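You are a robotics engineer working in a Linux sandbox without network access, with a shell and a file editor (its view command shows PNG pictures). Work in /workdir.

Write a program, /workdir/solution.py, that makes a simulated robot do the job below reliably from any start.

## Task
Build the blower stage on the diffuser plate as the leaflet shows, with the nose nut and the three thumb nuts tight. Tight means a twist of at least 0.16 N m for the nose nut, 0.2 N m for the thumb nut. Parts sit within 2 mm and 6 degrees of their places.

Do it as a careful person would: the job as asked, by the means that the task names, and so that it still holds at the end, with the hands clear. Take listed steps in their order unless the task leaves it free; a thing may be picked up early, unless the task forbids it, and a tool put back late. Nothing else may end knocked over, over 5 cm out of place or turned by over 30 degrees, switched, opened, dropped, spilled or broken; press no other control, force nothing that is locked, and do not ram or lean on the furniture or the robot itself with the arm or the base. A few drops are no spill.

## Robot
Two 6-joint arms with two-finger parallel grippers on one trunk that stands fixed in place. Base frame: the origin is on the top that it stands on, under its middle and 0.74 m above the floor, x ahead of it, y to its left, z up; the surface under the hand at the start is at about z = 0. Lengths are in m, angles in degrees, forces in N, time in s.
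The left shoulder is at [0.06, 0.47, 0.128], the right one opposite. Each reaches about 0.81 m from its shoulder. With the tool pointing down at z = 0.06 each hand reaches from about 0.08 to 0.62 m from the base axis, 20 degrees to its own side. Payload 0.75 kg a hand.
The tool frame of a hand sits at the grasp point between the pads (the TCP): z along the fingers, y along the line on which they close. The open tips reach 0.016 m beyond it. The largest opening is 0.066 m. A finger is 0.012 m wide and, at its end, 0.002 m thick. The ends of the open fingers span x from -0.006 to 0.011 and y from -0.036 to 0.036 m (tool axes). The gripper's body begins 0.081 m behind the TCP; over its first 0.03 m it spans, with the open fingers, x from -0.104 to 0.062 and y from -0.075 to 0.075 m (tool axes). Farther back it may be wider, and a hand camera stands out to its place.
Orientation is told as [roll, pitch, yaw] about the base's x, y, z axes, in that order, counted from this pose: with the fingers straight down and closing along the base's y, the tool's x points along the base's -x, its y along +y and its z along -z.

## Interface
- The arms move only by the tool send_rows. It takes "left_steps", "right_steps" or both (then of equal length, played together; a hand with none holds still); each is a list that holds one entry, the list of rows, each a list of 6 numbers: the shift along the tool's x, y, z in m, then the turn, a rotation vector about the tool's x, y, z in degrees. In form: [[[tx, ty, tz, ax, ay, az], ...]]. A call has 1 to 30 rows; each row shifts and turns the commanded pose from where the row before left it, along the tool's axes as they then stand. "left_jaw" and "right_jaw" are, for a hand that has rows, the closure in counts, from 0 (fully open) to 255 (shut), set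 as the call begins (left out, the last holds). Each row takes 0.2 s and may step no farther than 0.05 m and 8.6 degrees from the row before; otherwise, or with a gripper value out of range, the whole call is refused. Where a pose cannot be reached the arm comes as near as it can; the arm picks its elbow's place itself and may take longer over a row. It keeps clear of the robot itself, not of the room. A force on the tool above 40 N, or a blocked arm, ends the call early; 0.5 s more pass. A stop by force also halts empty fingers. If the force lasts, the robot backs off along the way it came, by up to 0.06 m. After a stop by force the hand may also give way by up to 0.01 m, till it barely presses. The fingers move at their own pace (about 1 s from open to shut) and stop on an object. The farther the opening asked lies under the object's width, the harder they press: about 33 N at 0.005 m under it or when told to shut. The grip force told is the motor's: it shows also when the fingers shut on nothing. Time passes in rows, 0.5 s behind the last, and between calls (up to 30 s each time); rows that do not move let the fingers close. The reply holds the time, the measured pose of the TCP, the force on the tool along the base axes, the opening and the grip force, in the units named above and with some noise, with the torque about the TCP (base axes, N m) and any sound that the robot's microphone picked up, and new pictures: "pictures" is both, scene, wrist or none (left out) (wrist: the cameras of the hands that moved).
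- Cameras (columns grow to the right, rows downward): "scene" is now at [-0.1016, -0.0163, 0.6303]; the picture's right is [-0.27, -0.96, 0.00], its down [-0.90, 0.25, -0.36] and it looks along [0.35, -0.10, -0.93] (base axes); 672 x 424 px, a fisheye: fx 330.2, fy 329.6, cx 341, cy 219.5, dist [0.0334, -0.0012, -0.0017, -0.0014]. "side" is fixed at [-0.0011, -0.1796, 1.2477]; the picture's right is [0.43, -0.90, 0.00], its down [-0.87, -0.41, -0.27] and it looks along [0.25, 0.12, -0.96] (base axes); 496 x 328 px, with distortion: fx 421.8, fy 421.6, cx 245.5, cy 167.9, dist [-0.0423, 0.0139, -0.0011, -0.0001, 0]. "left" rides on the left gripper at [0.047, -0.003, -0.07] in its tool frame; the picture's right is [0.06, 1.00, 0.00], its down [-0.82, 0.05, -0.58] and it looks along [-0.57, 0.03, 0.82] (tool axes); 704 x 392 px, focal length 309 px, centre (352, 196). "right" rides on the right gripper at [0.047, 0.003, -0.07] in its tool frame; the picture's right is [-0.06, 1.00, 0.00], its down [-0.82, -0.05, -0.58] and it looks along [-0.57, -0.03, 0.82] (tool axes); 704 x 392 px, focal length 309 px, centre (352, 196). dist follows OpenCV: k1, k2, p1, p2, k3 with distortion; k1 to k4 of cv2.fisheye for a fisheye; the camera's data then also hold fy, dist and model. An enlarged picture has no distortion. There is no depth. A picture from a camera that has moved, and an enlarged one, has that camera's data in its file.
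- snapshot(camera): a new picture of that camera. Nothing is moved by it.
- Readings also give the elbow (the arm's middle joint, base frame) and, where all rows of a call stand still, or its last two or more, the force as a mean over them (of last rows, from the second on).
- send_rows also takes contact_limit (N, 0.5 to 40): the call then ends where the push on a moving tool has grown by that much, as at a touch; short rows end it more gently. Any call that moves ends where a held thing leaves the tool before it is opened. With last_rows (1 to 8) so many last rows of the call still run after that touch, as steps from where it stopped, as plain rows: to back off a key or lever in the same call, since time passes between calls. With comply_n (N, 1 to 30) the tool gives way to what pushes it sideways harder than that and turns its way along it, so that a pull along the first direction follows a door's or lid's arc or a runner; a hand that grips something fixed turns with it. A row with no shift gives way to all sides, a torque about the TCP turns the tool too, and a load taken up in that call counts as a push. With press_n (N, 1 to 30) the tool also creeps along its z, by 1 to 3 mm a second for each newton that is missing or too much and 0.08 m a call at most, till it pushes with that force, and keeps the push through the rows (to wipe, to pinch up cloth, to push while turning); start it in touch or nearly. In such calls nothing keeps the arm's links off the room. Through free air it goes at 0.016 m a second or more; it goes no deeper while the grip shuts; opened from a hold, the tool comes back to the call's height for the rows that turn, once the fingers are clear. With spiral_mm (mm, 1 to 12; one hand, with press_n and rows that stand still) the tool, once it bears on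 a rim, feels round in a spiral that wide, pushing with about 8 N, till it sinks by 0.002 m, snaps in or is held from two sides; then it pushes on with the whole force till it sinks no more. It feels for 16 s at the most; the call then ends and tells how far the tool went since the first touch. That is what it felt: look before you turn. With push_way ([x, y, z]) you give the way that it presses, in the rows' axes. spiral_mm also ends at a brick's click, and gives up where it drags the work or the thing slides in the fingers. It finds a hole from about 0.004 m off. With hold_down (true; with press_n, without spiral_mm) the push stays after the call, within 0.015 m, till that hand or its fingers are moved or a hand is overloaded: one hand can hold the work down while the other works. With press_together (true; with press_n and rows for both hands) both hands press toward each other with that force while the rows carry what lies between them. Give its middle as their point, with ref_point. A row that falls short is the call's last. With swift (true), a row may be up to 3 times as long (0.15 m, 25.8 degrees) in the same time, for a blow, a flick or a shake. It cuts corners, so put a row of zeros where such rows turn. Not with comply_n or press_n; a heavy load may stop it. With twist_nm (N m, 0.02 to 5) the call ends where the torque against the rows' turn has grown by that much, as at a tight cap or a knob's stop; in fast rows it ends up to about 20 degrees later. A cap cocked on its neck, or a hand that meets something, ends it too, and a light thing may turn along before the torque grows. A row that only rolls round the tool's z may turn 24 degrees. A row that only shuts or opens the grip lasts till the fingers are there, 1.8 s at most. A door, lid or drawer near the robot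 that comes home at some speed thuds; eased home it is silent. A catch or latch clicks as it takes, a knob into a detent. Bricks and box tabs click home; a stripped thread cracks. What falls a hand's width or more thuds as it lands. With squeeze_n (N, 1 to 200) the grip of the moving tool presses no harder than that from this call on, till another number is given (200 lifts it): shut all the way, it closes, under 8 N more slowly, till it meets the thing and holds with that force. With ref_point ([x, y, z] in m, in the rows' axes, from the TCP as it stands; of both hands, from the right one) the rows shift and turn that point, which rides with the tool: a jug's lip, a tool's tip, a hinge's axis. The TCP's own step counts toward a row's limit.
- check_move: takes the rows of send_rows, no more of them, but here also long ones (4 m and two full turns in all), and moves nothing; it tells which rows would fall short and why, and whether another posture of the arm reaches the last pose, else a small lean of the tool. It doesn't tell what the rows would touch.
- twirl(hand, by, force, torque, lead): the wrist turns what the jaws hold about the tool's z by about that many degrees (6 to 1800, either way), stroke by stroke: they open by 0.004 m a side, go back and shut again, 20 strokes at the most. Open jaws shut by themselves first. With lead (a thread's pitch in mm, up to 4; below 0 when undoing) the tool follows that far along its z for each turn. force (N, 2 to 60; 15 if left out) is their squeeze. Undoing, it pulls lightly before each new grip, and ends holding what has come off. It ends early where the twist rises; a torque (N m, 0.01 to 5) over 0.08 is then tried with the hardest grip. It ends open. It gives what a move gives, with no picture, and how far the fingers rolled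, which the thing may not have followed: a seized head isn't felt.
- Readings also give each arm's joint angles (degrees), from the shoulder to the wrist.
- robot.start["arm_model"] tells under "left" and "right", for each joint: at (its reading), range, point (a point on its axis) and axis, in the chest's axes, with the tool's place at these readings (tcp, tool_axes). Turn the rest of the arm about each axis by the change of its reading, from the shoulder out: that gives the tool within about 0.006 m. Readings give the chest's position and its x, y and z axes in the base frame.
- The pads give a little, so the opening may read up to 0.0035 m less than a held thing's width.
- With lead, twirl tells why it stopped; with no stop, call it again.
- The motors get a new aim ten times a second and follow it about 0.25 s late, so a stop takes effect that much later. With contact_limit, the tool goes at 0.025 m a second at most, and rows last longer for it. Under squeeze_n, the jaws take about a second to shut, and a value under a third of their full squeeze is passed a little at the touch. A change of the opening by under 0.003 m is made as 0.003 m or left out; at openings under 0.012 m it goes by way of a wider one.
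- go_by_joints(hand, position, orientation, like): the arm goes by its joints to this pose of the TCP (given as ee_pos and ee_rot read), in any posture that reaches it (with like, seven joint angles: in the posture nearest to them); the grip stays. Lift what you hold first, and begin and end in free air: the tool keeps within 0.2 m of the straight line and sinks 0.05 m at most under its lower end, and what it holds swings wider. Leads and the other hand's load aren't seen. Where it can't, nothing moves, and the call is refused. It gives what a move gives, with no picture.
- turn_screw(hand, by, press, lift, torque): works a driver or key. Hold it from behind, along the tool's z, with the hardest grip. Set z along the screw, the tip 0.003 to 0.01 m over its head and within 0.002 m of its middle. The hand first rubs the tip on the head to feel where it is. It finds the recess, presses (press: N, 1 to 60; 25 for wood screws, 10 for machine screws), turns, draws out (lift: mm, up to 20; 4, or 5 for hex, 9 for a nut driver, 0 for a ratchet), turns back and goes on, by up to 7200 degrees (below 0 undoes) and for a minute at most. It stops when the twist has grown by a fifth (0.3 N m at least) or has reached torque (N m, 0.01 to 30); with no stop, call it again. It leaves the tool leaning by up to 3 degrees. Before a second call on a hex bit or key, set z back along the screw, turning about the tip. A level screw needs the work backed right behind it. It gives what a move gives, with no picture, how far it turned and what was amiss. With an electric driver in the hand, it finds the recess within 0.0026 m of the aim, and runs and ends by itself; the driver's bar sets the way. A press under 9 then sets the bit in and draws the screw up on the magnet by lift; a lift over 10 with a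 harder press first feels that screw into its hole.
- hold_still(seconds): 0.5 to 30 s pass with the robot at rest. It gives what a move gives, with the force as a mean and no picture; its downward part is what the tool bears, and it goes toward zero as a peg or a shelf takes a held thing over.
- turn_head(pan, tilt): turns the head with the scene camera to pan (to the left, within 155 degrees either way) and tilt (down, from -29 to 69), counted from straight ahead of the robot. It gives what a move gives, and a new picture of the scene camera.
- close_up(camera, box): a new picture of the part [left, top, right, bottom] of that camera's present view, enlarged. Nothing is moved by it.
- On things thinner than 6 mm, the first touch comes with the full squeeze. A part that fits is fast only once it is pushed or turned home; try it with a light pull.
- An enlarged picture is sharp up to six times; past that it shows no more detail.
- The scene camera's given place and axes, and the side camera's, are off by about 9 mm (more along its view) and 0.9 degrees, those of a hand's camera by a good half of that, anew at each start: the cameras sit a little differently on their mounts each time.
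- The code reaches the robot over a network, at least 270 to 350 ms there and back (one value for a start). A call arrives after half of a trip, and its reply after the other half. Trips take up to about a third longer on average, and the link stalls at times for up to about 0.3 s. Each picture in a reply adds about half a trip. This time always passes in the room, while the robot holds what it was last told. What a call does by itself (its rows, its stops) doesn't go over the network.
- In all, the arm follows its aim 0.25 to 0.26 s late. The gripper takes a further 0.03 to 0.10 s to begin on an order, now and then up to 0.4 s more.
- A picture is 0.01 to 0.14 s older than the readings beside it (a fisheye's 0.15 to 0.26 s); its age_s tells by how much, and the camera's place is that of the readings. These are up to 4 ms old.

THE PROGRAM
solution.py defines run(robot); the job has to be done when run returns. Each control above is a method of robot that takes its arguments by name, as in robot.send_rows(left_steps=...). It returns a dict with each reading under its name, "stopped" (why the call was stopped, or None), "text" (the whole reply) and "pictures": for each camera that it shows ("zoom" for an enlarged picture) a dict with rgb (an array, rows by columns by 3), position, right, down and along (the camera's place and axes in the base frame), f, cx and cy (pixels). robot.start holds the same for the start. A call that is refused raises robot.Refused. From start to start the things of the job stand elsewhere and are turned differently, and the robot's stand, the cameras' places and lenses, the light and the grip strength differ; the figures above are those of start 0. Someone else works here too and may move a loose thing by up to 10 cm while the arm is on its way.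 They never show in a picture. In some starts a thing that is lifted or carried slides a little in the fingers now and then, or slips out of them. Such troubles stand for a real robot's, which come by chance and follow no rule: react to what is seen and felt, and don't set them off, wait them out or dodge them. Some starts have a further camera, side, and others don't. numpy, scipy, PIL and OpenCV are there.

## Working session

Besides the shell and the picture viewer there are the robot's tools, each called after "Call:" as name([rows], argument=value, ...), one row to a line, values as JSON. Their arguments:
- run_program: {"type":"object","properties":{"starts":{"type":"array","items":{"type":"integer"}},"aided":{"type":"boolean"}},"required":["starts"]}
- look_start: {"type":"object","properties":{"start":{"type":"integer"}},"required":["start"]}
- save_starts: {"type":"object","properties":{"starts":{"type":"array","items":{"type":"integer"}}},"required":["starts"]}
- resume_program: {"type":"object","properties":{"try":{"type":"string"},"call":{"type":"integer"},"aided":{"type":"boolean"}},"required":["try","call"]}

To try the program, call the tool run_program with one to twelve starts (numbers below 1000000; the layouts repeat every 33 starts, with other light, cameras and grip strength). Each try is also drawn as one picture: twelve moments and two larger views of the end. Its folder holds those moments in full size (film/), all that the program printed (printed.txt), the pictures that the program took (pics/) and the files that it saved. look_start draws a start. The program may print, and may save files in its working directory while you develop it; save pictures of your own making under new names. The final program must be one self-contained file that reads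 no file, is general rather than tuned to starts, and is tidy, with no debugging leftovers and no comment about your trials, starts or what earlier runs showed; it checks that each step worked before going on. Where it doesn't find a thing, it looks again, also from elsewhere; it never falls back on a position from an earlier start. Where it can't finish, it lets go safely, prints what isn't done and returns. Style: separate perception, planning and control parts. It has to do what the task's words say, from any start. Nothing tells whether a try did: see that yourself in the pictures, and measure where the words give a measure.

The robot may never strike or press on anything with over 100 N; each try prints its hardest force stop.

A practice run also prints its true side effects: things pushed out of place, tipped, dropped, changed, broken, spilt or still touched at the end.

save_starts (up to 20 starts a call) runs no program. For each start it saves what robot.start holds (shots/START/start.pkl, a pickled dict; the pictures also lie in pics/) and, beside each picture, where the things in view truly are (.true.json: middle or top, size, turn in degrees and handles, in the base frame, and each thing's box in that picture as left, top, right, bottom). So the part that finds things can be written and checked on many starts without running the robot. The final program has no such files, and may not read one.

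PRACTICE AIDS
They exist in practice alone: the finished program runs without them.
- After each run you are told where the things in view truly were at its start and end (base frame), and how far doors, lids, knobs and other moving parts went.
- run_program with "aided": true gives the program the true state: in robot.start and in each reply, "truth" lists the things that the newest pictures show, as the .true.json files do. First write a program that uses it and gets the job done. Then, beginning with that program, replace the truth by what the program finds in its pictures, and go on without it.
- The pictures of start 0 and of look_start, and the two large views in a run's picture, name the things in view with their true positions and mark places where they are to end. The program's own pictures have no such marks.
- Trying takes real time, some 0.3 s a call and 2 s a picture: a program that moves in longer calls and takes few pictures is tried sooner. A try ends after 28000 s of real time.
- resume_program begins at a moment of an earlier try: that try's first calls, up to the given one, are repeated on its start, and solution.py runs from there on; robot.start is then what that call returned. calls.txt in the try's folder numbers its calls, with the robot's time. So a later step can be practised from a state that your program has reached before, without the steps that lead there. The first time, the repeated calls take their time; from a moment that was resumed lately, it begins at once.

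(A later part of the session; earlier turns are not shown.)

```bash
cd /workdir && cat src/g_plan.py
```

```text
# ======================================================================================
# Planning: free room, paths, and where to look from.
# ======================================================================================

class Relief:
    """The height of whatever stands on the bench, widened by each of three margins."""

    CORNER, SIZE = np.array([-0.65, -0.95]), np.array([1300, 1900])
    TIGHT, ROOMY, WIDE = range(3)
    MARGINS = (1.2, 5, 14)

    def __init__(self, bench, without=None):
        things = bench.fixed_bodies() + [body for part in bench.loose if part is not without for body in part.bodies()]
        bodies = [(body, 1.0) for body in things] + [(body, 0.0) for body in bench.robot_bodies()]
        self.heights = np.zeros((3, *self.SIZE[::-1]), np.int16)
        for body, share in sorted(bodies, key=lambda entry: entry[0][:, 2].max()):
            outline = cv2.convexHull(np.round((body[:, :2] - self.CORNER) / MM).astype(np.int32))
            top = math.ceil(body[:, 2].max() / MM - 0.2)
            for layer, margin in zip(self.heights, self.MARGINS):
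                cv2.fillConvexPoly(layer, outline, top)
                cv2.polylines(layer, [outline], True, top, max(1, round(2 * margin * share)))

    def height(self, points, margin):
        cells = np.clip(np.round((points[..., :2] - self.CORNER) / MM).astype(int), 0, self.SIZE - 1)
        return self.heights[margin, cells[..., 1], cells[..., 0]] * MM

    def gap(self, points, margin):
        """How far the lowest of these points stays above what is under it."""
        return (points[..., 2] - self.height(points, margin)).min()

    def admits(self, tool, opening, margin):
        """Whether the hand can stand at a pose next to things."""
        return (self.gap(transform(tool, finger_cloud(opening)), margin) > 0.9 * MM
                and self.gap(transform(tool, HAND_CLOUD), margin + 1) > (4 + 6 * margin) * MM)


def bearing(model, point):
    """The direction from an arm's shoulder to a point."""
    return math.atan2(point[1] - model.base[1, 3], point[0] - model.base[0, 3])


def comfortable(joints):
    """Whether a posture keeps away from the joints' ends and from the wrist's dead point."""
    return (joints is not None and 21 * DEG < joints[2] < 166 * DEG and abs(joints[3]) < 110 * DEG
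            and 25 * DEG < joints[4] < 119 * DEG and abs(joints[5]) < 166 * DEG)


def backed(model, joints, rise):
    """The posture in which the shoulder alone has raised the tool by some height."""
    joints, goal = joints.copy(), model.tool(joints)[2, 3] + rise
    for _ in range(3):
        joints[1] -= (goal - model.tool(joints)[2, 3]) / max(np.linalg.norm(forward(joints)[:2, 3]), 0.15)
    return joints


def moved(model, joints, shift):
    """The posture in which the tool is shifted upward. It leans outward as far as keeps the arm from stretching."""
    tool = shifted(model.tool(joints), shift)
    outward = heading(bearing(model, tool[:3, 3]) - 90 * DEG)
    for lean in np.arange(0, 40) * DEG:
        found = model.joints(pose(rot(outward * lean) @ tool[:3, :3], tool[:3, 3]))
        if comfortable(found) and found[2] > min(joints[2] - DEG, 36 * DEG):
            return found
    return backed(model, joints, shift[2])


def above(model, joints, rise):
    return moved(model, joints, UP * rise) if rise > 0 else joints


def withdrawn(model, joints, distance):
    """The posture from which the tool comes along its fingers to another."""
    return moved(model, joints, -model.tool(joints)[:3, 2] * distance)


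def between(first, second, pace=0.015):
    """The postures on the way from one to another."""
    travel = np.linalg.norm(forward(first)[:3, 3] - forward(second)[:3, 3]) + 0.12 * abs(second - first).max()
    return [blend(first, second, share) for share in np.linspace(0, 1, 2 + int(travel / pace))]


def find_path(relief, model, start, goal, opening, load=None):
    """Waypoints that lead up from one posture, across, and down to another. The load is a cloud in the tool frame."""
    cloud = np.vstack([HAND_CLOUD, finger_cloud(opening)[::3]] + ([] if load is None else [load]))

    def free(first, second):
        for joints in between(first, second):
            _, elbow, wrist = model.links(joints)
            if (relief.gap(transform(model.tool(joints), cloud), Relief.WIDE) < 16 * MM
                    or relief.gap(np.linspace(elbow, wrist, 12)[4:], Relief.WIDE) < 45 * MM):
                return False
        return True

    def lifted(joints, height):
        return above(model, joints, height - transform(model.tool(joints), cloud)[:, 2].min())

    def drawn_in(joints, height):
        shoulder, elbow = shoulder_and_elbow(0.3, height + 0.1)
        return np.array([joints[0], shoulder, elbow, 0, math.pi - shoulder - elbow, joints[5]])

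    for detour in (False, True):
        for height in (0.06, 0.08, 0.11, 0.14, 0.18, 0.24):
            ends = lifted(start, height), lifted(goal, height)
            stops = [ends[0], *(drawn_in(end, height) for end in ends if detour), ends[1]]
            if all(free(a, b) for a, b in zip(stops, stops[1:])):
                stops = [start, *stops, goal]
                return [b for a, b in zip(stops, stops[1:]) if abs(b - a).max() > 1e-6]
    return None


def looking_at(model, point, distance, turn, lean, row=-0.3):
    """The posture in which the hand's camera has a point above the fingertips in its picture, or None."""
    tool = tool_down(np.zeros(3), bearing(model, point) + turn, lean)
    camera = tool @ model.mount
    joints = model.joints(shifted(tool, point - camera[:3, :3] @ unit(np.array([0, row, 1])) * distance - camera[:3, 3]))
    return joints if comfortable(joints) and joints[2] > 25 * DEG else None


def in_free_air(relief, model, joints, room):
    tool = model.tool(joints)
    cloud = transform(tool, np.vstack([HAND_CLOUD, finger_cloud(FULL_OPENING)[::3]]))
    return relief.gap(cloud, Relief.WIDE) > room and np.linalg.norm(tool[:2, 3] - model.base[:2, 3]) > 0.19


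def plate_postures(relief, model, count):
    """Postures that show the plate to the hand's camera and differ as much as they can."""
    choices = [looking_at(model, UP * PLATE_TOP, distance, turn * DEG, lean * DEG, row)
               for lean in (0, -20, 20, -35) for turn in (0, 45, -45, 90, -90, 135, -135)
               for distance in (0.24, 0.28) for row in (-0.3, -0.1)]
    choices = [joints for joints in choices if joints is not None and in_free_air(relief, model, joints, 0.045)]
    chosen, weights = choices[:1], np.array([2, 1, 1, 1.5, 1.5, 0.7])
    while 0 < len(chosen) < count:
        chosen.append(max(choices, key=lambda a: min(np.linalg.norm((a - b) * weights) for b in chosen)))
    return chosen


class Survey:
    """Picks postures from which the hand cameras see the places that are not accounted for yet."""

    def __init__(self, bench, models, hint, phase):
        grid = np.mgrid[-0.06:0.7:0.02, -0.78:0.79:0.02].reshape(2, -1).T
        in_reach = np.hypot(grid[:, 0] - 0.06, abs(grid[:, 1]) - 0.47) < 0.72
        places = transform(bench.base, np.c_[grid, np.zeros(len(grid))][in_reach])
        self.relief = Relief(bench)
        self.places = places[(self.relief.height(places, Relief.ROOMY) == 0) & bench.on_mat(places, 0.01)]
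        self.wanted = np.exp(-np.linalg.norm(self.places, axis=1) / 0.4)
        if hint is not None:
            self.wanted += 30 * np.exp(-(np.linalg.norm((self.places - hint)[:, :2], axis=1) / 0.1) ** 2)
        self.choices = [(side, joints, self.shown(model.camera(joints), model.tool(joints)))
                        for side, model in models.items() for joints in self.postures(model, phase)]

    def postures(self, model, phase):
        postures = [model.joints(tool_down(model.base[:3, 3] * [1, 1, 0] + heading(way) * reach + UP * height,
                                           way + turn * DEG, lean * DEG))
                    for way in (np.arange(-110, 111, 20) + wrap(phase, 20)) * DEG
                    for turn in np.arange(-140, 141, 70) + wrap(4 * phase, 50) for lean in (15, -10)
                    for reach, height in ((0.21, 0.24), (0.3, 0.24), (0.39, 0.24), (0.47, 0.24), (0.54, 0.17))]
        return [joints for joints in postures if comfortable(joints) and in_free_air(self.relief, model, joints, 0.04)]

    def shown(self, camera, tool):
        """Which places a camera shows well enough, with room around them for a part."""
        view = View(HAND_CAMERA, camera)
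        pixels, rays = view.project(self.places), view.eye - self.places
        good = view.shows(pixels, 24) & (np.linalg.norm(rays, axis=1) < 0.5) & (unit(rays)[:, 2] > 0.66)
        good &= view.sample(view.covered(fingers(tool, FULL_OPENING), 20), pixels[None])[0] == 0
        steps = self.places[good, None] + rays[good, None] * np.linspace(0.02, 0.6, 16)[:, None]
        good[good] = (steps[..., 2] > self.relief.height(steps, Relief.WIDE)).all(1)
        return good

    def note(self, view, tool, clear):
        """Takes in a view, and the mask of its pixels that are accounted for."""
        pixels, shown = view.project(self.places), self.shown(view.camera, tool)
        settled = view.sample(cv2.erode(clear.astype(np.uint8), np.ones((15, 15))), pixels[None])[0] > 0
        self.wanted[shown] *= 0.6
        self.wanted[settled & view.shows(pixels) & (np.linalg.norm(view.eye - self.places, axis=1) < 0.55)] *= 0.02

    def next_look(self, busy):
        """The arm and the posture that promise most. The arm that is out already is preferred."""
        gains = [self.wanted[shown].sum() * (2 if side == busy else 1) for side, _, shown in self.choices]
        return self.choices.pop(int(np.argmax(gains)))[:2]


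# ======================================================================================
# Planning: how to hold a part, and by which stages to bring it to its seat.
# ======================================================================================

LEANS = np.radians([0, -3, -7, -12, -19, -26, -35, 12, 22, 33, -45])
TAKING_UP, STANDING_UP = slice(8, 10), 10
AWKWARD = 25
STROKE = 155 * DEG


def holds(kind, frame):
    """The hand's headings at which a resting part may be held, its width at each, and its order of symmetry."""
    if is_lying(frame):
        return [(spin * DEG, kind.width) for spin in (0, 180)], 1
    if kind is VANE:
        return [(spin * DEG, kind.width if spin % 180 else 10 * MM) for spin in (0, 90, 180, 270)], 1
    if kind is SHROUD:
        return [(spin * DEG, kind.width) for spin in range(30, 360, 60)], 3
    return [(spin * DEG, kind.width) for spin in range(0, 360, 30)], 12


def pinch_of(kind):
    """Where the fingertips hold a kind of part. A nut is held on the axis about which the hand rolls."""
    return np.array([2.0 if kind.thread else 3.8, 0, 13]) * MM


def grasp(kind, frame, spin, lean):
    """The tool pose in which the fingertips hold a resting part."""
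    if is_upright(frame):
        yaw, height = yaw_of(frame), kind.tips + (2.5 + 3 * abs(math.sin(lean))) * MM
    elif is_lying(frame):
        yaw, height = math.atan2(frame[1, 2], frame[0, 2]), max(8 * MM, kind.tips + 4 * MM * bool(kind.thread))
    else:
        yaw, height = yaw_of(frame), kind.shape.height - 6 * MM
    tool = tool_down(np.zeros(3), yaw + spin, lean)
    tool = shifted(tool, transform(frame, UP * height) - tool[:3, :3] @ pinch_of(kind))
    return raised(tool, max(0, 1.5 * MM - transform(tool, FINGER_BLADE[:4])[:, 2].min()))


def stance_at(model, kind, place):
    """The tool pose that holds a nut at a place: with a whole stroke ahead of it, and leant as its reach needs."""
    top, choices = pose(None, [*place[:2], kind.entries[0] + 3 * MM]), []
    for lean in np.arange(0, -9, -0.5):
        joints = model.joints(grasp(kind, top, bearing(model, place), lean * DEG))
        if comfortable(joints) and joints[2] > 24 * DEG:
            choices.append(((lean / 3) ** 2 + (max(0, 42 - joints[2] / DEG) / 10) ** 2, np.r_[joints[:5], -STROKE]))
    if not choices:
        raise Trouble(f"the {kind.name}'s seat is out of reach")
    attitude = model.tool(min(choices, key=lambda choice: choice[0])[1])[:3, :3]
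    return pose(attitude, place - attitude @ coaxial(kind)[:3, 3])


def coaxial(kind):
    """How a nut sits in a hand that is in line with it."""
    return inverse(grasp(kind, np.eye(4), 0, 0))


def fit_hand(relief, tool, width, nudges=()):
    """Fits the open hand round a part: with room, else tightly, else shifted by one of the nudges.

    Gives the tool's pose, the opening and the cost of this, or None.
    """
    ways = [(tool, 18 * MM, Relief.ROOMY, 0), (tool, 8 * MM, Relief.TIGHT, 2)]
    sideways = unit(tool[:3, 0] * [1, 1, 0])
    ways += [(shifted(tool, sideways * shift + UP * lift), play * MM, Relief.TIGHT, AWKWARD + 8 - play)
             for play in (8, 5) for shift, lift in nudges]
    for tool, play, margin, cost in ways:
        opening = round(min(width + play, FULL_OPENING), 3)
        if relief.admits(tool, opening, margin):
            return tool, opening, cost
    return None


def nudges_for(kind, width):
    """How far the fingers may stand off a part's middle and above their usual height, to get it out of a corner."""
    shifts = (0, 3.5, -3.5) if width == kind.width else (0, 6, -6, 12, -12)
    lifts = (0, 4.5) if kind.shape.height - kind.tips > 9 * MM else (0,)
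    return [(shift * MM, lift * MM) for lift in lifts for shift in shifts]


class Move:
    """One arm takes a part by one of its holds and brings it to a goal: a seat, or a spot on the mat."""

    def __init__(self, cost, side, part, hold, lean, goal, put):
        self.cost, self.side, self.part, self.lean = cost, side, part, lean
        self.spin, self.width = hold
        self.goal, self.put = goal, put
        self.seats = goal[2, 3] > 0.02


class Planner:
    """Finds the next move for a kind of part. Efforts are tables over the arms, the leans and the holds."""

    STAGE = 4.0

    def __init__(self, bench, models, shunned):
        self.bench, self.models, self.shunned = bench, models, shunned
        self.relief = Relief(bench)

    def effort(self, side, relief, tool, width, rise=0.0, nudges=()):
        """How hard it is for an arm to stand at a pose, and some height above it."""
        model = self.models[side]
        joints = model.joints(tool)
        top = joints if not rise or joints is None else model.joints(raised(tool, rise))
        fit = comfortable(joints) and comfortable(top) and fit_hand(relief, tool, width, nudges)
        room = self.bench.room_from_robot(*fit[:2]) if fit else 0
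        if room < 3 * MM:
            return np.inf
        elbow, roll, bend, spin = np.degrees([min(joints[2], top[2]), *joints[3:]])
        strains = [(46 - elbow) / 12, abs(roll) / 70, (45 - bend) / 15, (bend - 108) / 8, (abs(spin) - 110) / 50,
                   (35 * MM - room) / (12 * MM), abs(math.sin(joints[5])) * rise / 0.06]
        return (np.square(np.maximum(strains, 0)).sum() + fit[2]
                + sum(penalty for arm, other, penalty in self.shunned
                      if arm == side and np.abs(other - tool)[:3].dot([1, 1, 1, 10]).max() < 0.15))

    def efforts(self, kind, frame, relief, rise=0.0, cornered=False):
        return np.array([[[self.effort(side, relief, grasp(kind, frame, spin, lean), width, rise,
                                       nudges_for(kind, width) if cornered else ())
                           + (lean / (25 * DEG)) ** 2 for spin, width in holds(kind, frame)[0]]
                          for lean in LEANS] for side in self.models])

    def take_efforts(self, part):
        relief = Relief(self.bench, part)
        table = self.efforts(part.kind, part.frame, relief)
        return table if table[:, :STANDING_UP].min() < AWKWARD else self.efforts(part.kind, part.frame, relief, 0, True)

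    def seat_efforts(self, kind, seat):
        table = 1.5 * self.efforts(kind, seat, self.relief, kind.entries[0] - seat[2, 3] + 5 * MM)
        table[:, :, [width != kind.width for _, width in holds(kind, seat)[0]]] = np.inf
        if kind.thread:
            table[:, 0] = (table + (LEANS[:, None] / (3 * DEG)) ** 2).min((1, 2))[:, None]
            table[:, 1:] = np.inf
        return table

    def carry(self, part, take, goal, put):
        """The cheapest move that keeps the part's attitude. The goal may be turned by the part's symmetry."""
        choices, order = holds(part.kind, part.frame)
        total = take + np.stack([np.roll(put, -turn * len(choices) // order, -1) for turn in range(order)])
        total[:, :, STANDING_UP] = np.inf
        turn, side, lean, hold = np.unravel_index(total.argmin(), total.shape)
        goal = goal @ pose(rot_z(2 * math.pi * turn / order))
        return Move(total.min(), list(self.models)[side], part, choices[hold], LEANS[lean], goal,
                    grasp(part.kind, goal, choices[hold][0], LEANS[lean]))

    def stand_up(self, part, take, goal, put):
        """The cheapest move that takes a lying part from beyond its top end, and stands it up."""
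        choices, order = holds(part.kind, goal)
        total = take[:, TAKING_UP, :1] + put[:, None, STANDING_UP]
        if order == 1:
            total[:, 0] = total[:, :, [spin != 270 * DEG for spin, _ in choices]] = np.inf
        side, lean, hold = np.unravel_index(total.argmin(), total.shape)
        return Move(total.min() + 1 - lean, list(self.models)[side], part, (0, part.kind.width), LEANS[TAKING_UP][lean],
                    goal, grasp(part.kind, goal, choices[hold][0], LEANS[STANDING_UP]))

    def lay_down(self, part, take, goal, put):
        """The cheapest move that takes a part that is upside down, and lays it on its side."""
        total = take[:, TAKING_UP] + put[:, None, STANDING_UP, :1]
        side, lean, hold = np.unravel_index(total.argmin(), total.shape)
        return Move(total.min() + 1 - lean, list(self.models)[side], part, holds(part.kind, part.frame)[0][hold],
                    LEANS[TAKING_UP][lean], goal, grasp(part.kind, goal, 0, LEANS[STANDING_UP]))

    def spots(self, kind):
        """Free places on the mat: some that both arms reach, and some that are handy for either."""
        places = transform(self.bench.base, np.mgrid[0.08:0.56:0.015, -0.5:0.5:0.015, :1].reshape(3, -1).T)
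        radius = kind.shape.radius + 14 * MM
        around = block(*[(-radius / MM, radius / MM)] * 2, (0, 0), 14)
        around = around[np.linalg.norm(around, axis=1) < 1.1 * radius]
        places = places[(self.relief.height(places[:, None] + around, Relief.WIDE).max(1) == 0)
                        & self.bench.on_mat(places, radius + 0.05)]
        reaches = np.array([np.linalg.norm((places - model.base[:3, 3])[:, :2], axis=1) for model in self.models.values()])
        chosen = []
        for ranks, count in ((reaches.max(0), 8), *((abs(reach - 0.4) + 0.3 * reaches.max(0), 3) for reach in reaches)):
            goal = len(chosen) + count
            for place in places[np.argsort(ranks)]:
                if len(chosen) < goal and all(np.linalg.norm(place - other) > 0.045 for other in chosen):
                    chosen.append(place)
        return chosen

    def plan(self, kind):
        """The cheapest next move, or None."""
        seats = [(seat, self.seat_efforts(kind, seat)) for seat in self.bench.free_seats(kind)]
        takes = [(part, self.take_efforts(part)) for part in self.bench.loose_ones(kind)]
        moves = [self.carry(part, np.where(take < AWKWARD, take, np.inf), *seat)
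                 for part, take in takes if part.upright for seat in seats]
        if not any(move.cost < self.STAGE + 1.5 for move in moves):
            for spot in self.spots(kind):
                moves += self.stages(kind, spot, takes, seats)
        return min((move for move in moves if move.cost < 500), key=lambda move: move.cost, default=None)

    def stages(self, kind, spot, takes, seats):
        """The moves to a spot on the mat, with the cost of what has to follow."""
        moves, far = [], 40 + 100 * np.linalg.norm(spot)
        for yaw in np.arange(0, 360 / holds(kind, np.eye(4))[1], 30) * DEG:
            frame = pose(rot_z(yaw), spot)
            table = self.efforts(kind, frame, self.relief)
            onward = min([far] + [self.carry(Part(kind, frame), table, *seat).cost for seat in seats])
            for part, take in takes:
                if part.upright or is_lying(part.frame):
                    moves.append((self.carry if part.upright else self.stand_up)(part, take, frame, table))
                    moves[-1].cost += onward + self.STAGE
        for part, take in takes:
            for yaw in () if part.upright else np.arange(0, 360, 45) * DEG:
                frame = pose(rot_z(yaw), spot) @ kind.attitudes[1]
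                table = self.efforts(kind, frame, self.relief)
                moves.append((self.carry if is_lying(part.frame) else self.lay_down)(part, take, frame, table))
                moves[-1].cost += table[:, TAKING_UP, 0].min() + 2 * self.STAGE + 12
        return moves

    def unloading(self, side, kind, held):
        """Where an arm can set down what it holds: the part's pose there, and the tool's."""
        choices = []
        for spot in self.spots(kind):
            for attitude in kind.attitudes:
                for yaw in np.arange(0, 360, 30) * DEG:
                    frame = pose(rot_z(yaw), spot) @ attitude
                    tool = frame @ inverse(held)
                    if self.models[side].joints(tool) is not None:
                        effort = min(self.effort(side, self.relief, raised(tool, 10 * MM), kind.width), 100)
                        room = self.bench.room_from_robot(tool, FULL_OPENING)
                        choices.append((effort + 10 * tool[2, 2] - 50 * min(room, 0.08), frame, tool))
        if not choices:
            raise Trouble(f"no place was found to set the {kind.name} down")
        return min(choices, key=lambda choice: choice[0])[1:]
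```

```bash
cd /workdir && cat src/e_map.py; cat dev/wrap.py dev/m_w.py; cat dev/devlib.py
```

```text
# ======================================================================================
# Perception: the map of the bench.
# ======================================================================================

class Part:
    """A part at rest."""

    def __init__(self, kind, frame):
        self.kind, self.frame = kind, frame

    @property
    def upright(self):
        return is_upright(self.frame)

    @property
    def middle(self):
        return transform(self.frame, UP * self.kind.shape.height / 2)

    def bodies(self):
        shape = self.kind.shape
        return [transform(self.frame, tier) for tier in (shape.tiers if self.upright else [shape.hull])]


def footprints_overlap(first, second):
    outlines = [cv2.convexHull(np.float32(np.vstack(part.bodies())[:, :2] / MM)) for part in (first, second)]
    return cv2.intersectConvexConvex(*outlines)[0] > 0.2 * min(map(cv2.contourArea, outlines))


def greenness(logs):
    return logs[..., 1] - 0.6 * logs[..., 0] - 0.4 * logs[..., 2]


def mat_coloured(logs):
    return (greenness(logs) > 0.09) & (logs.argmax(-1) == 1) & (abs(logs[..., 0] - logs[..., 2]) < 0.3)


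def find_mat(view):
    """The outline of the mat that covers the bench, or None."""
    xs, ys = np.arange(-0.6, 0.7, 4 * MM), np.arange(-0.9, 0.9, 4 * MM)
    pixels = view.project(np.stack(np.broadcast_arrays(xs[None], ys[:, None], 0.0), -1))
    green = mat_coloured(np.log(view.sample(cv2.GaussianBlur(view.rgb, (0, 0), 1), pixels) + 6))
    green = cv2.morphologyEx(green.astype(np.uint8), cv2.MORPH_OPEN, np.ones((7, 7)))
    patches = [patch for patch in cv2.findContours(green, cv2.RETR_EXTERNAL, cv2.CHAIN_APPROX_SIMPLE)[0]
               if cv2.contourArea(patch) > 1500]
    if not patches:
        return None
    corners = cv2.boxPoints(cv2.minAreaRect(np.vstack(patches)))
    return np.c_[corners * 4 * MM + [xs[0], ys[0]], np.zeros(4)]


def find_leaflet(view, tolerance):
    """The pose of the middle of the leaflet's foot, with x pointing behind it. None if its width is not right."""
    xs, ys = np.arange(0.11, 0.42, 2 * MM), np.arange(-0.6, 0.6, 2 * MM)
    pixels = view.project(np.stack(np.broadcast_arrays(xs[None], ys[:, None], 0.0), -1))
    darkest = view.sample(view.rgb.min(2), pixels)
    white = (darkest > (np.median(darkest[:, :25]) + np.percentile(darkest, 95)) / 2).astype(np.uint8)
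    white &= 1 - view.sample(view.covered([circle(PLATE_RADIUS, PLATE_TOP, 24)], 2), pixels)
    count, labels, stats, _ = cv2.connectedComponentsWithStats(white)
    if count < 2:
        return None
    sheet = labels == 1 + np.argmax(stats[1:, cv2.CC_STAT_AREA])
    front = np.c_[xs[sheet.argmax(1)], ys][sheet.any(1)]
    best = np.zeros(len(front), bool)
    for yaw in np.arange(-30, 30, 0.5) * DEG:
        depths = front @ heading(yaw)[:2]
        near = abs(depths[:, None] - depths[::5]) < 3 * MM
        if near.sum(0).max() > best.sum():
            best, turn = near[:, near.sum(0).argmax()], yaw
    ends = front[best][[0, -1]]
    if abs(np.linalg.norm(ends[1] - ends[0]) - LEAFLET_WIDTH) > tolerance:
        return None
    return pose(rot_z(turn), [*ends.mean(0), 0])


def outside(view, pieces, frame, pixels):
    """How many pixels each of these lies outside of a shape's silhouette."""
    distances = []
    for piece in pieces:
        projected = view.project(transform(frame, piece))
        corners = projected[cv2.convexHull(projected.astype(np.float32), returnPoints=False)[:, 0]]
        normals = unit(np.roll(corners, -1, 0) - corners)[:, ::-1] * [1, -1]
        distances.append((pixels @ normals.T - (corners * normals).sum(1)).max(1))
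    return np.min(distances, 0)


def fit_silhouette(view, kind, attitude, outline, centre):
    """Lays a resting part over the outline of a patch. Gives its pose, and the misfit in pixels."""
    shape = kind.shape
    middle = transform(attitude, shape.pieces[0].mean(0))
    spot = view.ground(centre, middle[2]) * [1, 1, 0]

    def frame_of(values):
        return pose(rot_z(values[2]), spot + [values[0], values[1], 0]) @ pose(None, -middle * [1, 1, 0]) @ attitude

    def misfit(values):
        return outside(view, shape.pieces, frame_of(values), outline) - values[3]

    def cost(values):
        return math.sqrt(np.mean(np.minimum(misfit(values) ** 2, (2 * scale) ** 2)) + 0.3 * values[3] ** 2)

    scale = 1 + 0.02 * shape.radius / MM * view.pixels_per_mm(spot)
    period = 120 if kind is SHROUD else 360 if kind is VANE or is_lying(attitude) else 1
    starts = sorted((np.array([0, 0, yaw * DEG, 0.0]) for yaw in range(0, period, 15)),
                    key=lambda values: np.abs(misfit(values)).mean())
    chosen, fits = [], []
    for values in starts:
        if len(chosen) < 6 and all(abs(wrap(values[2] - other[2], period * DEG)) > period * DEG / 9 for other in chosen):
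            chosen.append(values)
    for values in chosen:
        spread = np.array([0.05, 0.05, 20 if period > 1 else 1e-4, 0.3])
        for width in (3 * scale, scale):
            values = solve_edges(misfit, values, spread, width)[0]
        fits.append(values)
    best = min(fits, key=cost)
    return frame_of(best), cost(best) / scale


class Patch:
    """Pixels of one colour family that stand out from the mat."""

    def __init__(self, view, family, pixels, contour, logs, blind):
        self.mask = cv2.fillPoly(np.zeros_like(pixels), [contour if family == "blue" else cv2.convexHull(contour)], 1)
        outline = cv2.findContours(self.mask, cv2.RETR_EXTERNAL, cv2.CHAIN_APPROX_NONE)[0][0][:, 0]
        free = cv2.dilate(blind, np.ones((5, 5)))[outline[:, 1], outline[:, 0]] == 0
        self.outline, self.whole = outline[free][::1 + free.sum() // 120].astype(float), free.mean()
        self.box, self.centre = np.r_[outline.min(0), outline.max(0)], outline.mean(0)
        self.spot = view.ground(self.centre, 0.01)
        self.detail, self.steepness = view.pixels_per_mm(self.spot), unit(view.eye - self.spot)[2]
        self.area = self.mask.sum() * (MM / self.detail) ** 2
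        self.colour = family
        if family == "warm":
            red, green, blue = np.median(logs[(self.mask & pixels if (self.mask & pixels).any() else self.mask) > 0], 0)
            self.colour = "brass" if red - green < 0.5 else "orange" if green - blue > 0.2 else "red"

    def candidates(self):
        """The kinds of part that the patch might be."""
        if self.whole < 0.6 or self.steepness < 0.55:
            return []
        return [kind for kind in KINDS if kind.colour == self.colour
                and (0.2 if kind is VANE else 0.9) < self.area / kind.shape.radius ** 2 < 11]


def find_patches(view, hidden):
    """The warm, blue and grey patches on the mat, and a mask of the bare mat."""
    logs = np.log(cv2.GaussianBlur(view.rgb, (0, 0), 0.7) + 6)
    mat = mat_coloured(logs) & (hidden == 0)
    if mat.sum() < 2000:
        return [], np.zeros_like(mat)
    typical = np.median(logs[mat], 0)
    logs -= typical
    light = logs.mean(2)
    mat &= light > -0.8
    span = (int(50 * view.pixels_per_mm(view.ground(view.centre, 0))) | 1,) * 2
    around = cv2.blur(light * mat, span) / (cv2.blur(mat.astype(np.float32), span) + 0.02)
    warm, blue = logs[..., 0] - logs[..., 2] > 0.42, logs[..., 2] - logs[..., 0] > 0.36
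    labels = cv2.connectedComponents((warm | (view.rgb[..., 0] > 225) & (hidden == 0)).astype(np.uint8))[1]
    tinted = np.bincount(labels[warm], minlength=labels.max() + 1) > 0.3 * np.bincount(labels.ravel())
    warm, coloured = tinted[labels], warm
    grey = ((-greenness(logs) > 0.62 * greenness(typical)) | (light < around - 0.6)) & ~warm & ~blue
    blind, patches = np.pad(hidden[1:-1, 1:-1], 1, constant_values=1), []
    for family, mask in (("blue", blue), ("warm", warm), ("grey", grey)):
        pixels = cv2.morphologyEx((mask & (blind == 0)).astype(np.uint8), cv2.MORPH_OPEN, np.ones((3, 3)))
        pixels = cv2.morphologyEx(pixels, cv2.MORPH_CLOSE, np.ones((3, 3)))
        for contour in cv2.findContours(pixels, cv2.RETR_EXTERNAL, cv2.CHAIN_APPROX_NONE)[0]:
            detail = view.pixels_per_mm(view.ground(contour[0, 0], 0.01))
            if cv2.contourArea(cv2.convexHull(contour)) > max(25, 80 * detail ** 2):
                patches.append(Patch(view, family, pixels & (coloured | ~warm), contour, logs, blind))
        for patch in patches:
            blind = blind | cv2.dilate(patch.mask, np.ones((3, 3)))
    return patches, (blind == 0) & ~(warm | blue | grey)


def identify(view, patch, hidden, tumbled):
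    """The part that a patch is, or None. Parts are expected upright, unless their kind is among the tumbled."""
    best, least = None, 0.33
    for kind in patch.candidates():
        for attitude in kind.attitudes:
            frame, misfit = fit_silhouette(view, kind, attitude, patch.outline, patch.centre)
            if misfit < 1.9:
                turn = 5 * DEG if patch.colour in ("brass", "red", "blue") or is_lying(attitude) else 0
                fit = refit_resting(view, kind.shape, frame, hidden, 9 * MM, turn)
                score = fit.share - 0.1 * misfit - 0.2 * (not is_upright(attitude) and kind not in tumbled)
                if score > least:
                    best, least = Part(kind, fit.frame), score
    return best


class Bench:
    """What is known to stand where."""

    SHARP = 1.9

    def __init__(self, base, mat, leaflet):
        self.base, self.mat, self.leaflet = base, mat, leaflet
        self.loose, self.seated, self.tumbled = [], [], {NOSE_NUT}

    def free_seats(self, kind):
        taken = [part.frame[:3, 3] for part in self.seated if part.kind is kind]
        return [seat for seat in kind.seats if all(np.linalg.norm(seat[:3, 3] - place) > 0.01 for place in taken)]

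    def loose_ones(self, kind):
        return [part for part in self.loose if part.kind is kind]

    def lacks(self, kind):
        return len(self.loose_ones(kind)) < len(self.free_seats(kind))

    def robot_bodies(self):
        return [transform(self.base, drum(radius, height) + [x, y, 0]) for x, y, radius, height in ROBOT_POSTS]

    def room_from_robot(self, tool, opening):
        """How far a hand keeps from the robot's feet and mast."""
        x, y, radius, height = ROBOT_POSTS.T
        tool = inverse(self.base) @ tool
        if (np.hypot(tool[0, 3] - x, tool[1, 3] - y) - radius).min() > 0.2:
            return 0.1
        points = transform(tool, np.vstack([HAND_CLOUD, finger_cloud(opening)])[::3])[..., None]
        return np.maximum(np.hypot(points[:, 0] - x, points[:, 1] - y) - radius, points[:, 2] - height).min()

    def fixed_bodies(self):
        return (PLATE_BODIES + [transform(self.leaflet, slab) for slab in LEAFLET_SLABS]
                + [body for part in self.seated for body in part.bodies()])

    def on_mat(self, points, margin):
        outline = self.mat[:, :2].astype(np.float32)
        return np.array([cv2.pointPolygonTest(outline, (x, y), True) > margin for x, y in points[:, :2]])

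    def hidden(self, view, hand):
        """A mask of the pixels in which the mat can't be seen."""
        return (view.covered(hand, 2, 0.8 * MM) | view.covered(self.fixed_bodies(), 1, 2 * MM)
                | view.covered(self.robot_bodies(), 1, 4 * MM) | (1 - view.covered([self.mat])))

    def enter(self, part):
        """Puts a part on the map, in place of those that it would overlap."""
        self.loose = [other for other in self.loose if not footprints_overlap(part, other)] + [part]

    def mask_of_parts(self, view):
        return view.covered([body for part in self.loose for body in part.bodies()], 1, 4 * MM) > 0

    def explains(self, view, patch):
        return (patch.mask & self.mask_of_parts(view)).sum() > 0.75 * patch.mask.sum()

    def update(self, view, hand):
        """Takes in a picture. Gives the patches that need a closer look, and a mask of the bare mat."""
        hidden = self.hidden(view, hand)
        patches, bare = find_patches(view, hidden)
        for part in list(self.loose):
            outline = view.covered([transform(part.frame, piece) for piece in part.kind.shape.pieces]) > 0
            shown = (outline & (hidden == 0)).sum()
            expected = 0.4 * (part.kind.shape.radius / MM * view.pixels_per_mm(part.middle)) ** 2
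            if shown > max(60, expected, 0.6 * outline.sum()) and (outline & bare).sum() > 0.93 * shown:
                self.loose.remove(part)
        doubts = []
        for patch in patches:
            if not patch.candidates() or self.explains(view, patch):
                continue
            if patch.detail < self.SHARP and max(patch.box[2:] - patch.box[:2]) < 150:
                doubts.append(patch)
            elif part := identify(view, patch, hidden, self.tumbled):
                self.enter(part)
        return doubts, bare

# ---- dev logging wrappers
import time as _time
LINES = []
def say(*a):
    LINES.append(f"{ROBOT.clock():6.0f} #{len(ROBOT.log) - 1} " + ' '.join(str(x) for x in a))
def rel(A, B): return (step_between(A, B) / ([MM] * 3 + [DEG] * 3)).round(1)
def _clock(s):
    for n, k, r in reversed(s.log):
        if isinstance(r, dict) and 'clock' in r: return r['clock']
Log.clock = _clock
def hook(cls, name, after=None, before=None):
    f = getattr(cls, name)
    def g(*a, **k):
        if before: before(*a, **k)
        r = f(*a, **k)
        if after: after(r, *a, **k)
        return r
    setattr(cls, name, g)
def ghook(name, after):
    f = globals()[name]
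    def g(*a, **k):
        r = f(*a, **k); after(r, *a, **k); return r
    globals()[name] = g
def pstate(parts): return [(KINDS.index(p.kind), p.frame.copy(), 0) for p in parts]
def state(j):
    return dict(base=j.bench.base, mat=j.bench.mat, leaflet=j.bench.leaflet, loose=pstate(j.bench.loose), seated=pstate(j.bench.seated), busy=j.busy,
                load=j.load and (KINDS.index(j.load[0]), j.load[1]), call=len(ROBOT.log) - 1,
                arms={s: dict(rough=a.model.rough_base, unknowns=a.model.unknowns, sightings=list(a.model.sightings), mounts=list(a.mounts), aim=a.aim, shoulder=a.shoulder) for s, a in j.arms.items()})
STATES = []
def checkpoint(j, tag): STATES.append((tag, state(j)))
def _kv(v, arm, picture):
    keep('view', v, side=arm.side, opening=arm.opening, call=len(ROBOT.log) - 1, tool=arm.model.tool(v.joints), state=len(STATES), loose=pstate(JOB.bench.loose), load=JOB.load and (KINDS.index(JOB.load[0]), JOB.load[1])); v.k = KEPT[-1]
hook(Arm, '_view', _kv)
def _fit(tag):
    def f(r, view, kind, *a, **k):
        if hasattr(view, 'k'): view.k.setdefault('fits', []).append((tag, [i for i, x in enumerate(KINDS) if kind in (x, x.shape, x.showing)][0], r.frame, r.share))
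        LAST[tag] = r
    return f
LAST = {}
ghook('refit_resting', _fit('rest')); ghook('fit_held', _fit('held'))
ghook('identify', lambda r, view, patch, hidden, t: say('  id', patch.colour, f'{patch.detail:.1f}', (patch.spot[:2] / MM).round(), r and (r.kind.name, round(tilt_of(r.frame) / DEG)), 'v', len(KEPT) - 1))
hook(Eyes, 'sight_plate', lambda r, e, arm, view, load=None: load and say('  sight', r, r and rel(arm.model.sightings[-1][1], LAST['c0'])[:3], r and rel(arm.model.sightings[-1][1], view.camera)[:3]), lambda e, arm, view, load=None: LAST.update(c0=view.camera))
hook(Eyes, 'confirm', lambda r, e, arm, view, part: say('  confirm', [round(float(f[3]), 2) for f in view.k['fits'][-3:]], rel(LAST['p0'], part.frame), 'v', len(KEPT) - 1), lambda e, arm, view, part: LAST.update(p0=part.frame))
hook(Eyes, 'measure_held', lambda r, e, arm, kind, held: say('  held', round(LAST['held'].share, 2), rel(held, r), 'v', len(KEPT) - 1))
hook(Eyes, 'look_at_seat', lambda r, e, arm, view, part: say('  seated', round(r, 2), rel(part.frame, LAST['rest'].frame), 'v', len(KEPT) - 1))
hook(Job, 'regrip', None, lambda j, arm, kind, place: LAST.update(goal=pose(None, place)))
def _co(j, m):
    checkpoint(j, m.part.kind.name); say('MOVE', len(STATES) - 1, m.part.kind.name, m.side, 'lean', round(m.lean / DEG), 'spin', round(m.spin / DEG), 'w', round(m.width / MM), 'from', (m.part.frame[:2, 3] / MM).round(), 'to', (m.goal[:3, 3] / MM).round(), 'cost', round(m.cost, 1))
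hook(Job, 'carry_out', None, _co)
hook(Arm, 'spiral', lambda r, arm, held, goal: say('  spiral', rel(LAST['goal'], arm.tool @ held)))
hook(Job, 'pass_rim', lambda r, j, arm, *a: r or say('  NOT IN', rel(LAST['goal'], arm.tool @ j.load[1])), lambda j, arm, seat, top, offset: LAST.update(goal=raised(seat, top - seat[2, 3])))
def _sink(r, arm, held, height, slack, force):
    if height < LAST.get('goal', np.eye(4))[2, 3] and JOB.load: say('  sink', LAST['s0'][:3], '->', rel(LAST['goal'], arm.tool @ held), 'aim', round((height - LAST['goal'][2, 3]) / MM, 1))
hook(Arm, 'sink', _sink, lambda arm, held, *a: LAST.update(s0=rel(LAST.get('goal', np.eye(4)), arm.tool @ held)))
hook(Job, 'pick', lambda r, j, arm, m: say('  picked', j.load and round(arm.opening / MM, 1), j.load and round(j.load[1][2, 3] / MM - 15.5, 1), 'elbow', round(arm.joints[2] / DEG)))
hook(Job, 'search', lambda r, j, kinds, n: n and say('searched', n, [len(j.bench.loose_ones(k)) for k in KINDS]), lambda j, kinds, n: n and checkpoint(j, 'search'))
def _tr(j, t):
    if 'work is over' in str(t): return
    say('TROUBLE', t); print(LINES[-1][:130]); LAST['n'] = LAST.get('n', 0) + 1
    if LAST['n'] > globals().get('MAXTR', 99): raise SystemError('dev abort')
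hook(Job, 'recover', None, _tr)
def dump():
    ROBOT.save(); pickle.dump(STATES, open('states.pkl', 'wb')); open('lines.txt', 'w').write('\n'.join(LINES) + '\n')
    for k in KEPT: k['rgb'] = cv2.imencode('.jpg', k['rgb'], [cv2.IMWRITE_JPEG_QUALITY, 97, cv2.IMWRITE_JPEG_SAMPLING_FACTOR, cv2.IMWRITE_JPEG_SAMPLING_FACTOR_444])[1]
    save_kept()
def restore(robot, S):
    r = robot.hold_still(seconds=0.5); robot.start = dict(r, pictures={}, arm_model={s: dict(point=[0, a['shoulder'][:3, 3] - r['chest position']]) for s, a in S['arms'].items()})
    j = Job(robot); j.bench = j.eyes.bench = Bench(S['base'], S['mat'], S['leaflet']); j.busy = S['busy']; j.load = S['load'] and (KINDS[S['load'][0]], S['load'][1])
    j.bench.loose, j.bench.seated = ([Part(KINDS[k], f) for k, f, d in S[n]] for n in ('loose', 'seated'))
    for s, a in j.arms.items():
        A = S['arms'][s]; a.model = ArmModel(s, A['rough']); a.model._adopt(A['unknowns']); a.model.sightings = A['sightings']; a.mounts = A['mounts']; a.aim = A['aim']
    return j
final_run = run
def run(robot):
    global ROBOT, JOB
    ROBOT = Log(robot); t0 = _time.time()
    try:
        JOB = restore(ROBOT, RESUME) if 'RESUME' in globals() else Job(ROBOT)
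        main(JOB)
    except Exception:
        import traceback; say(traceback.format_exc()); print(traceback.format_exc()[-600:])
    finally:
        print('clock', ROBOT.clock(), 'calls', len(ROBOT.log), 'pics', len(KEPT), 'real', round(_time.time() - t0), 'cpu', round(_time.process_time()), 'seated', JOB.bench and len(JOB.bench.seated)); dump()
def _roll(r, arm, opening, angle, *a, **k):
    rp = arm.reply; s = arm.side; p = transform(inverse(arm.tool), [*LAST['goal'][:2, 3], arm.tool[2, 3] - .015]) / MM
    snd = [l for l in rp['text'].split('\n') if not l.startswith(('left', 'right', 'chest', 'head', 'clock'))]
    t = f"{arm.joints[5] / DEG:.0f}:{arm.twist:.2f}:{p[0]:.1f}" + (str(snd) if snd else '')
    if opening == 0 and LINES[-1].startswith('r') : LINES[-1] += ' ' + t
    elif opening == 0: LINES.append(f"r {rp['clock']:.0f} #{len(ROBOT.log) - 1} z{arm.tool[2, 3] / MM - 15.5:.1f} y{p[1]:.1f} tilt{180 - tilt_of(arm.tool) / DEG:.1f} el{arm.joints[2] / DEG:.0f} op{arm.opening / MM:.1f} {rp[s + '_grasp_force']}N " + t)
    else: LINES[-1] = ' ' + LINES[-1]
hook(Arm, 'roll', _roll)
hook(Arm, 'holds_fast', lambda r, a: say('  fast', r, [round(x[2][a.side + '_ee_pos'][2] / MM, 1) for x in ROBOT.log[-4:]]))
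MAXTR = 12
def main(j):
    try: j.build()
    except Trouble as t: say('GIVEN UP', t); print(LINES[-1][:150])
    j.clear_away(); print(j.left_to_do())

import pickle
np.set_printoptions(precision=3, suppress=True, linewidth=200)
class Log:
    def __init__(s, robot):
        s.r = robot; s.start = robot.start; s.Refused = robot.Refused; s.log = [('start', {}, s.strip(robot.start))]
    def strip(s, r):
        d = dict(r); d['pictures'] = {c: {k: v for k, v in p.items() if k != 'rgb'} for c, p in r.get('pictures', {}).items()}
        return d
    def __getattr__(s, name):
        def f(**k):
            r = getattr(s.r, name)(**k)
            s.log.append((name, k, s.strip(r)))
            return r
        return f
    def save(s): pickle.dump(s.log, open('log.pkl', 'wb'))
KEPT = []
def keep(tag, view, **more):
    KEPT.append(dict(tag=tag, rgb=view.rgb.astype(np.uint8), camera=view.camera, f=view.focal[0], fy=view.focal[1], cx=view.centre[0] + .5, cy=view.centre[1] + .5,
                     dist=view.fisheye, model=None if view.fisheye is None else 'fisheye', joints=getattr(view, 'joints', None), **more))
def save_kept(): pickle.dump(KEPT, open('kept.pkl', 'wb'))
```

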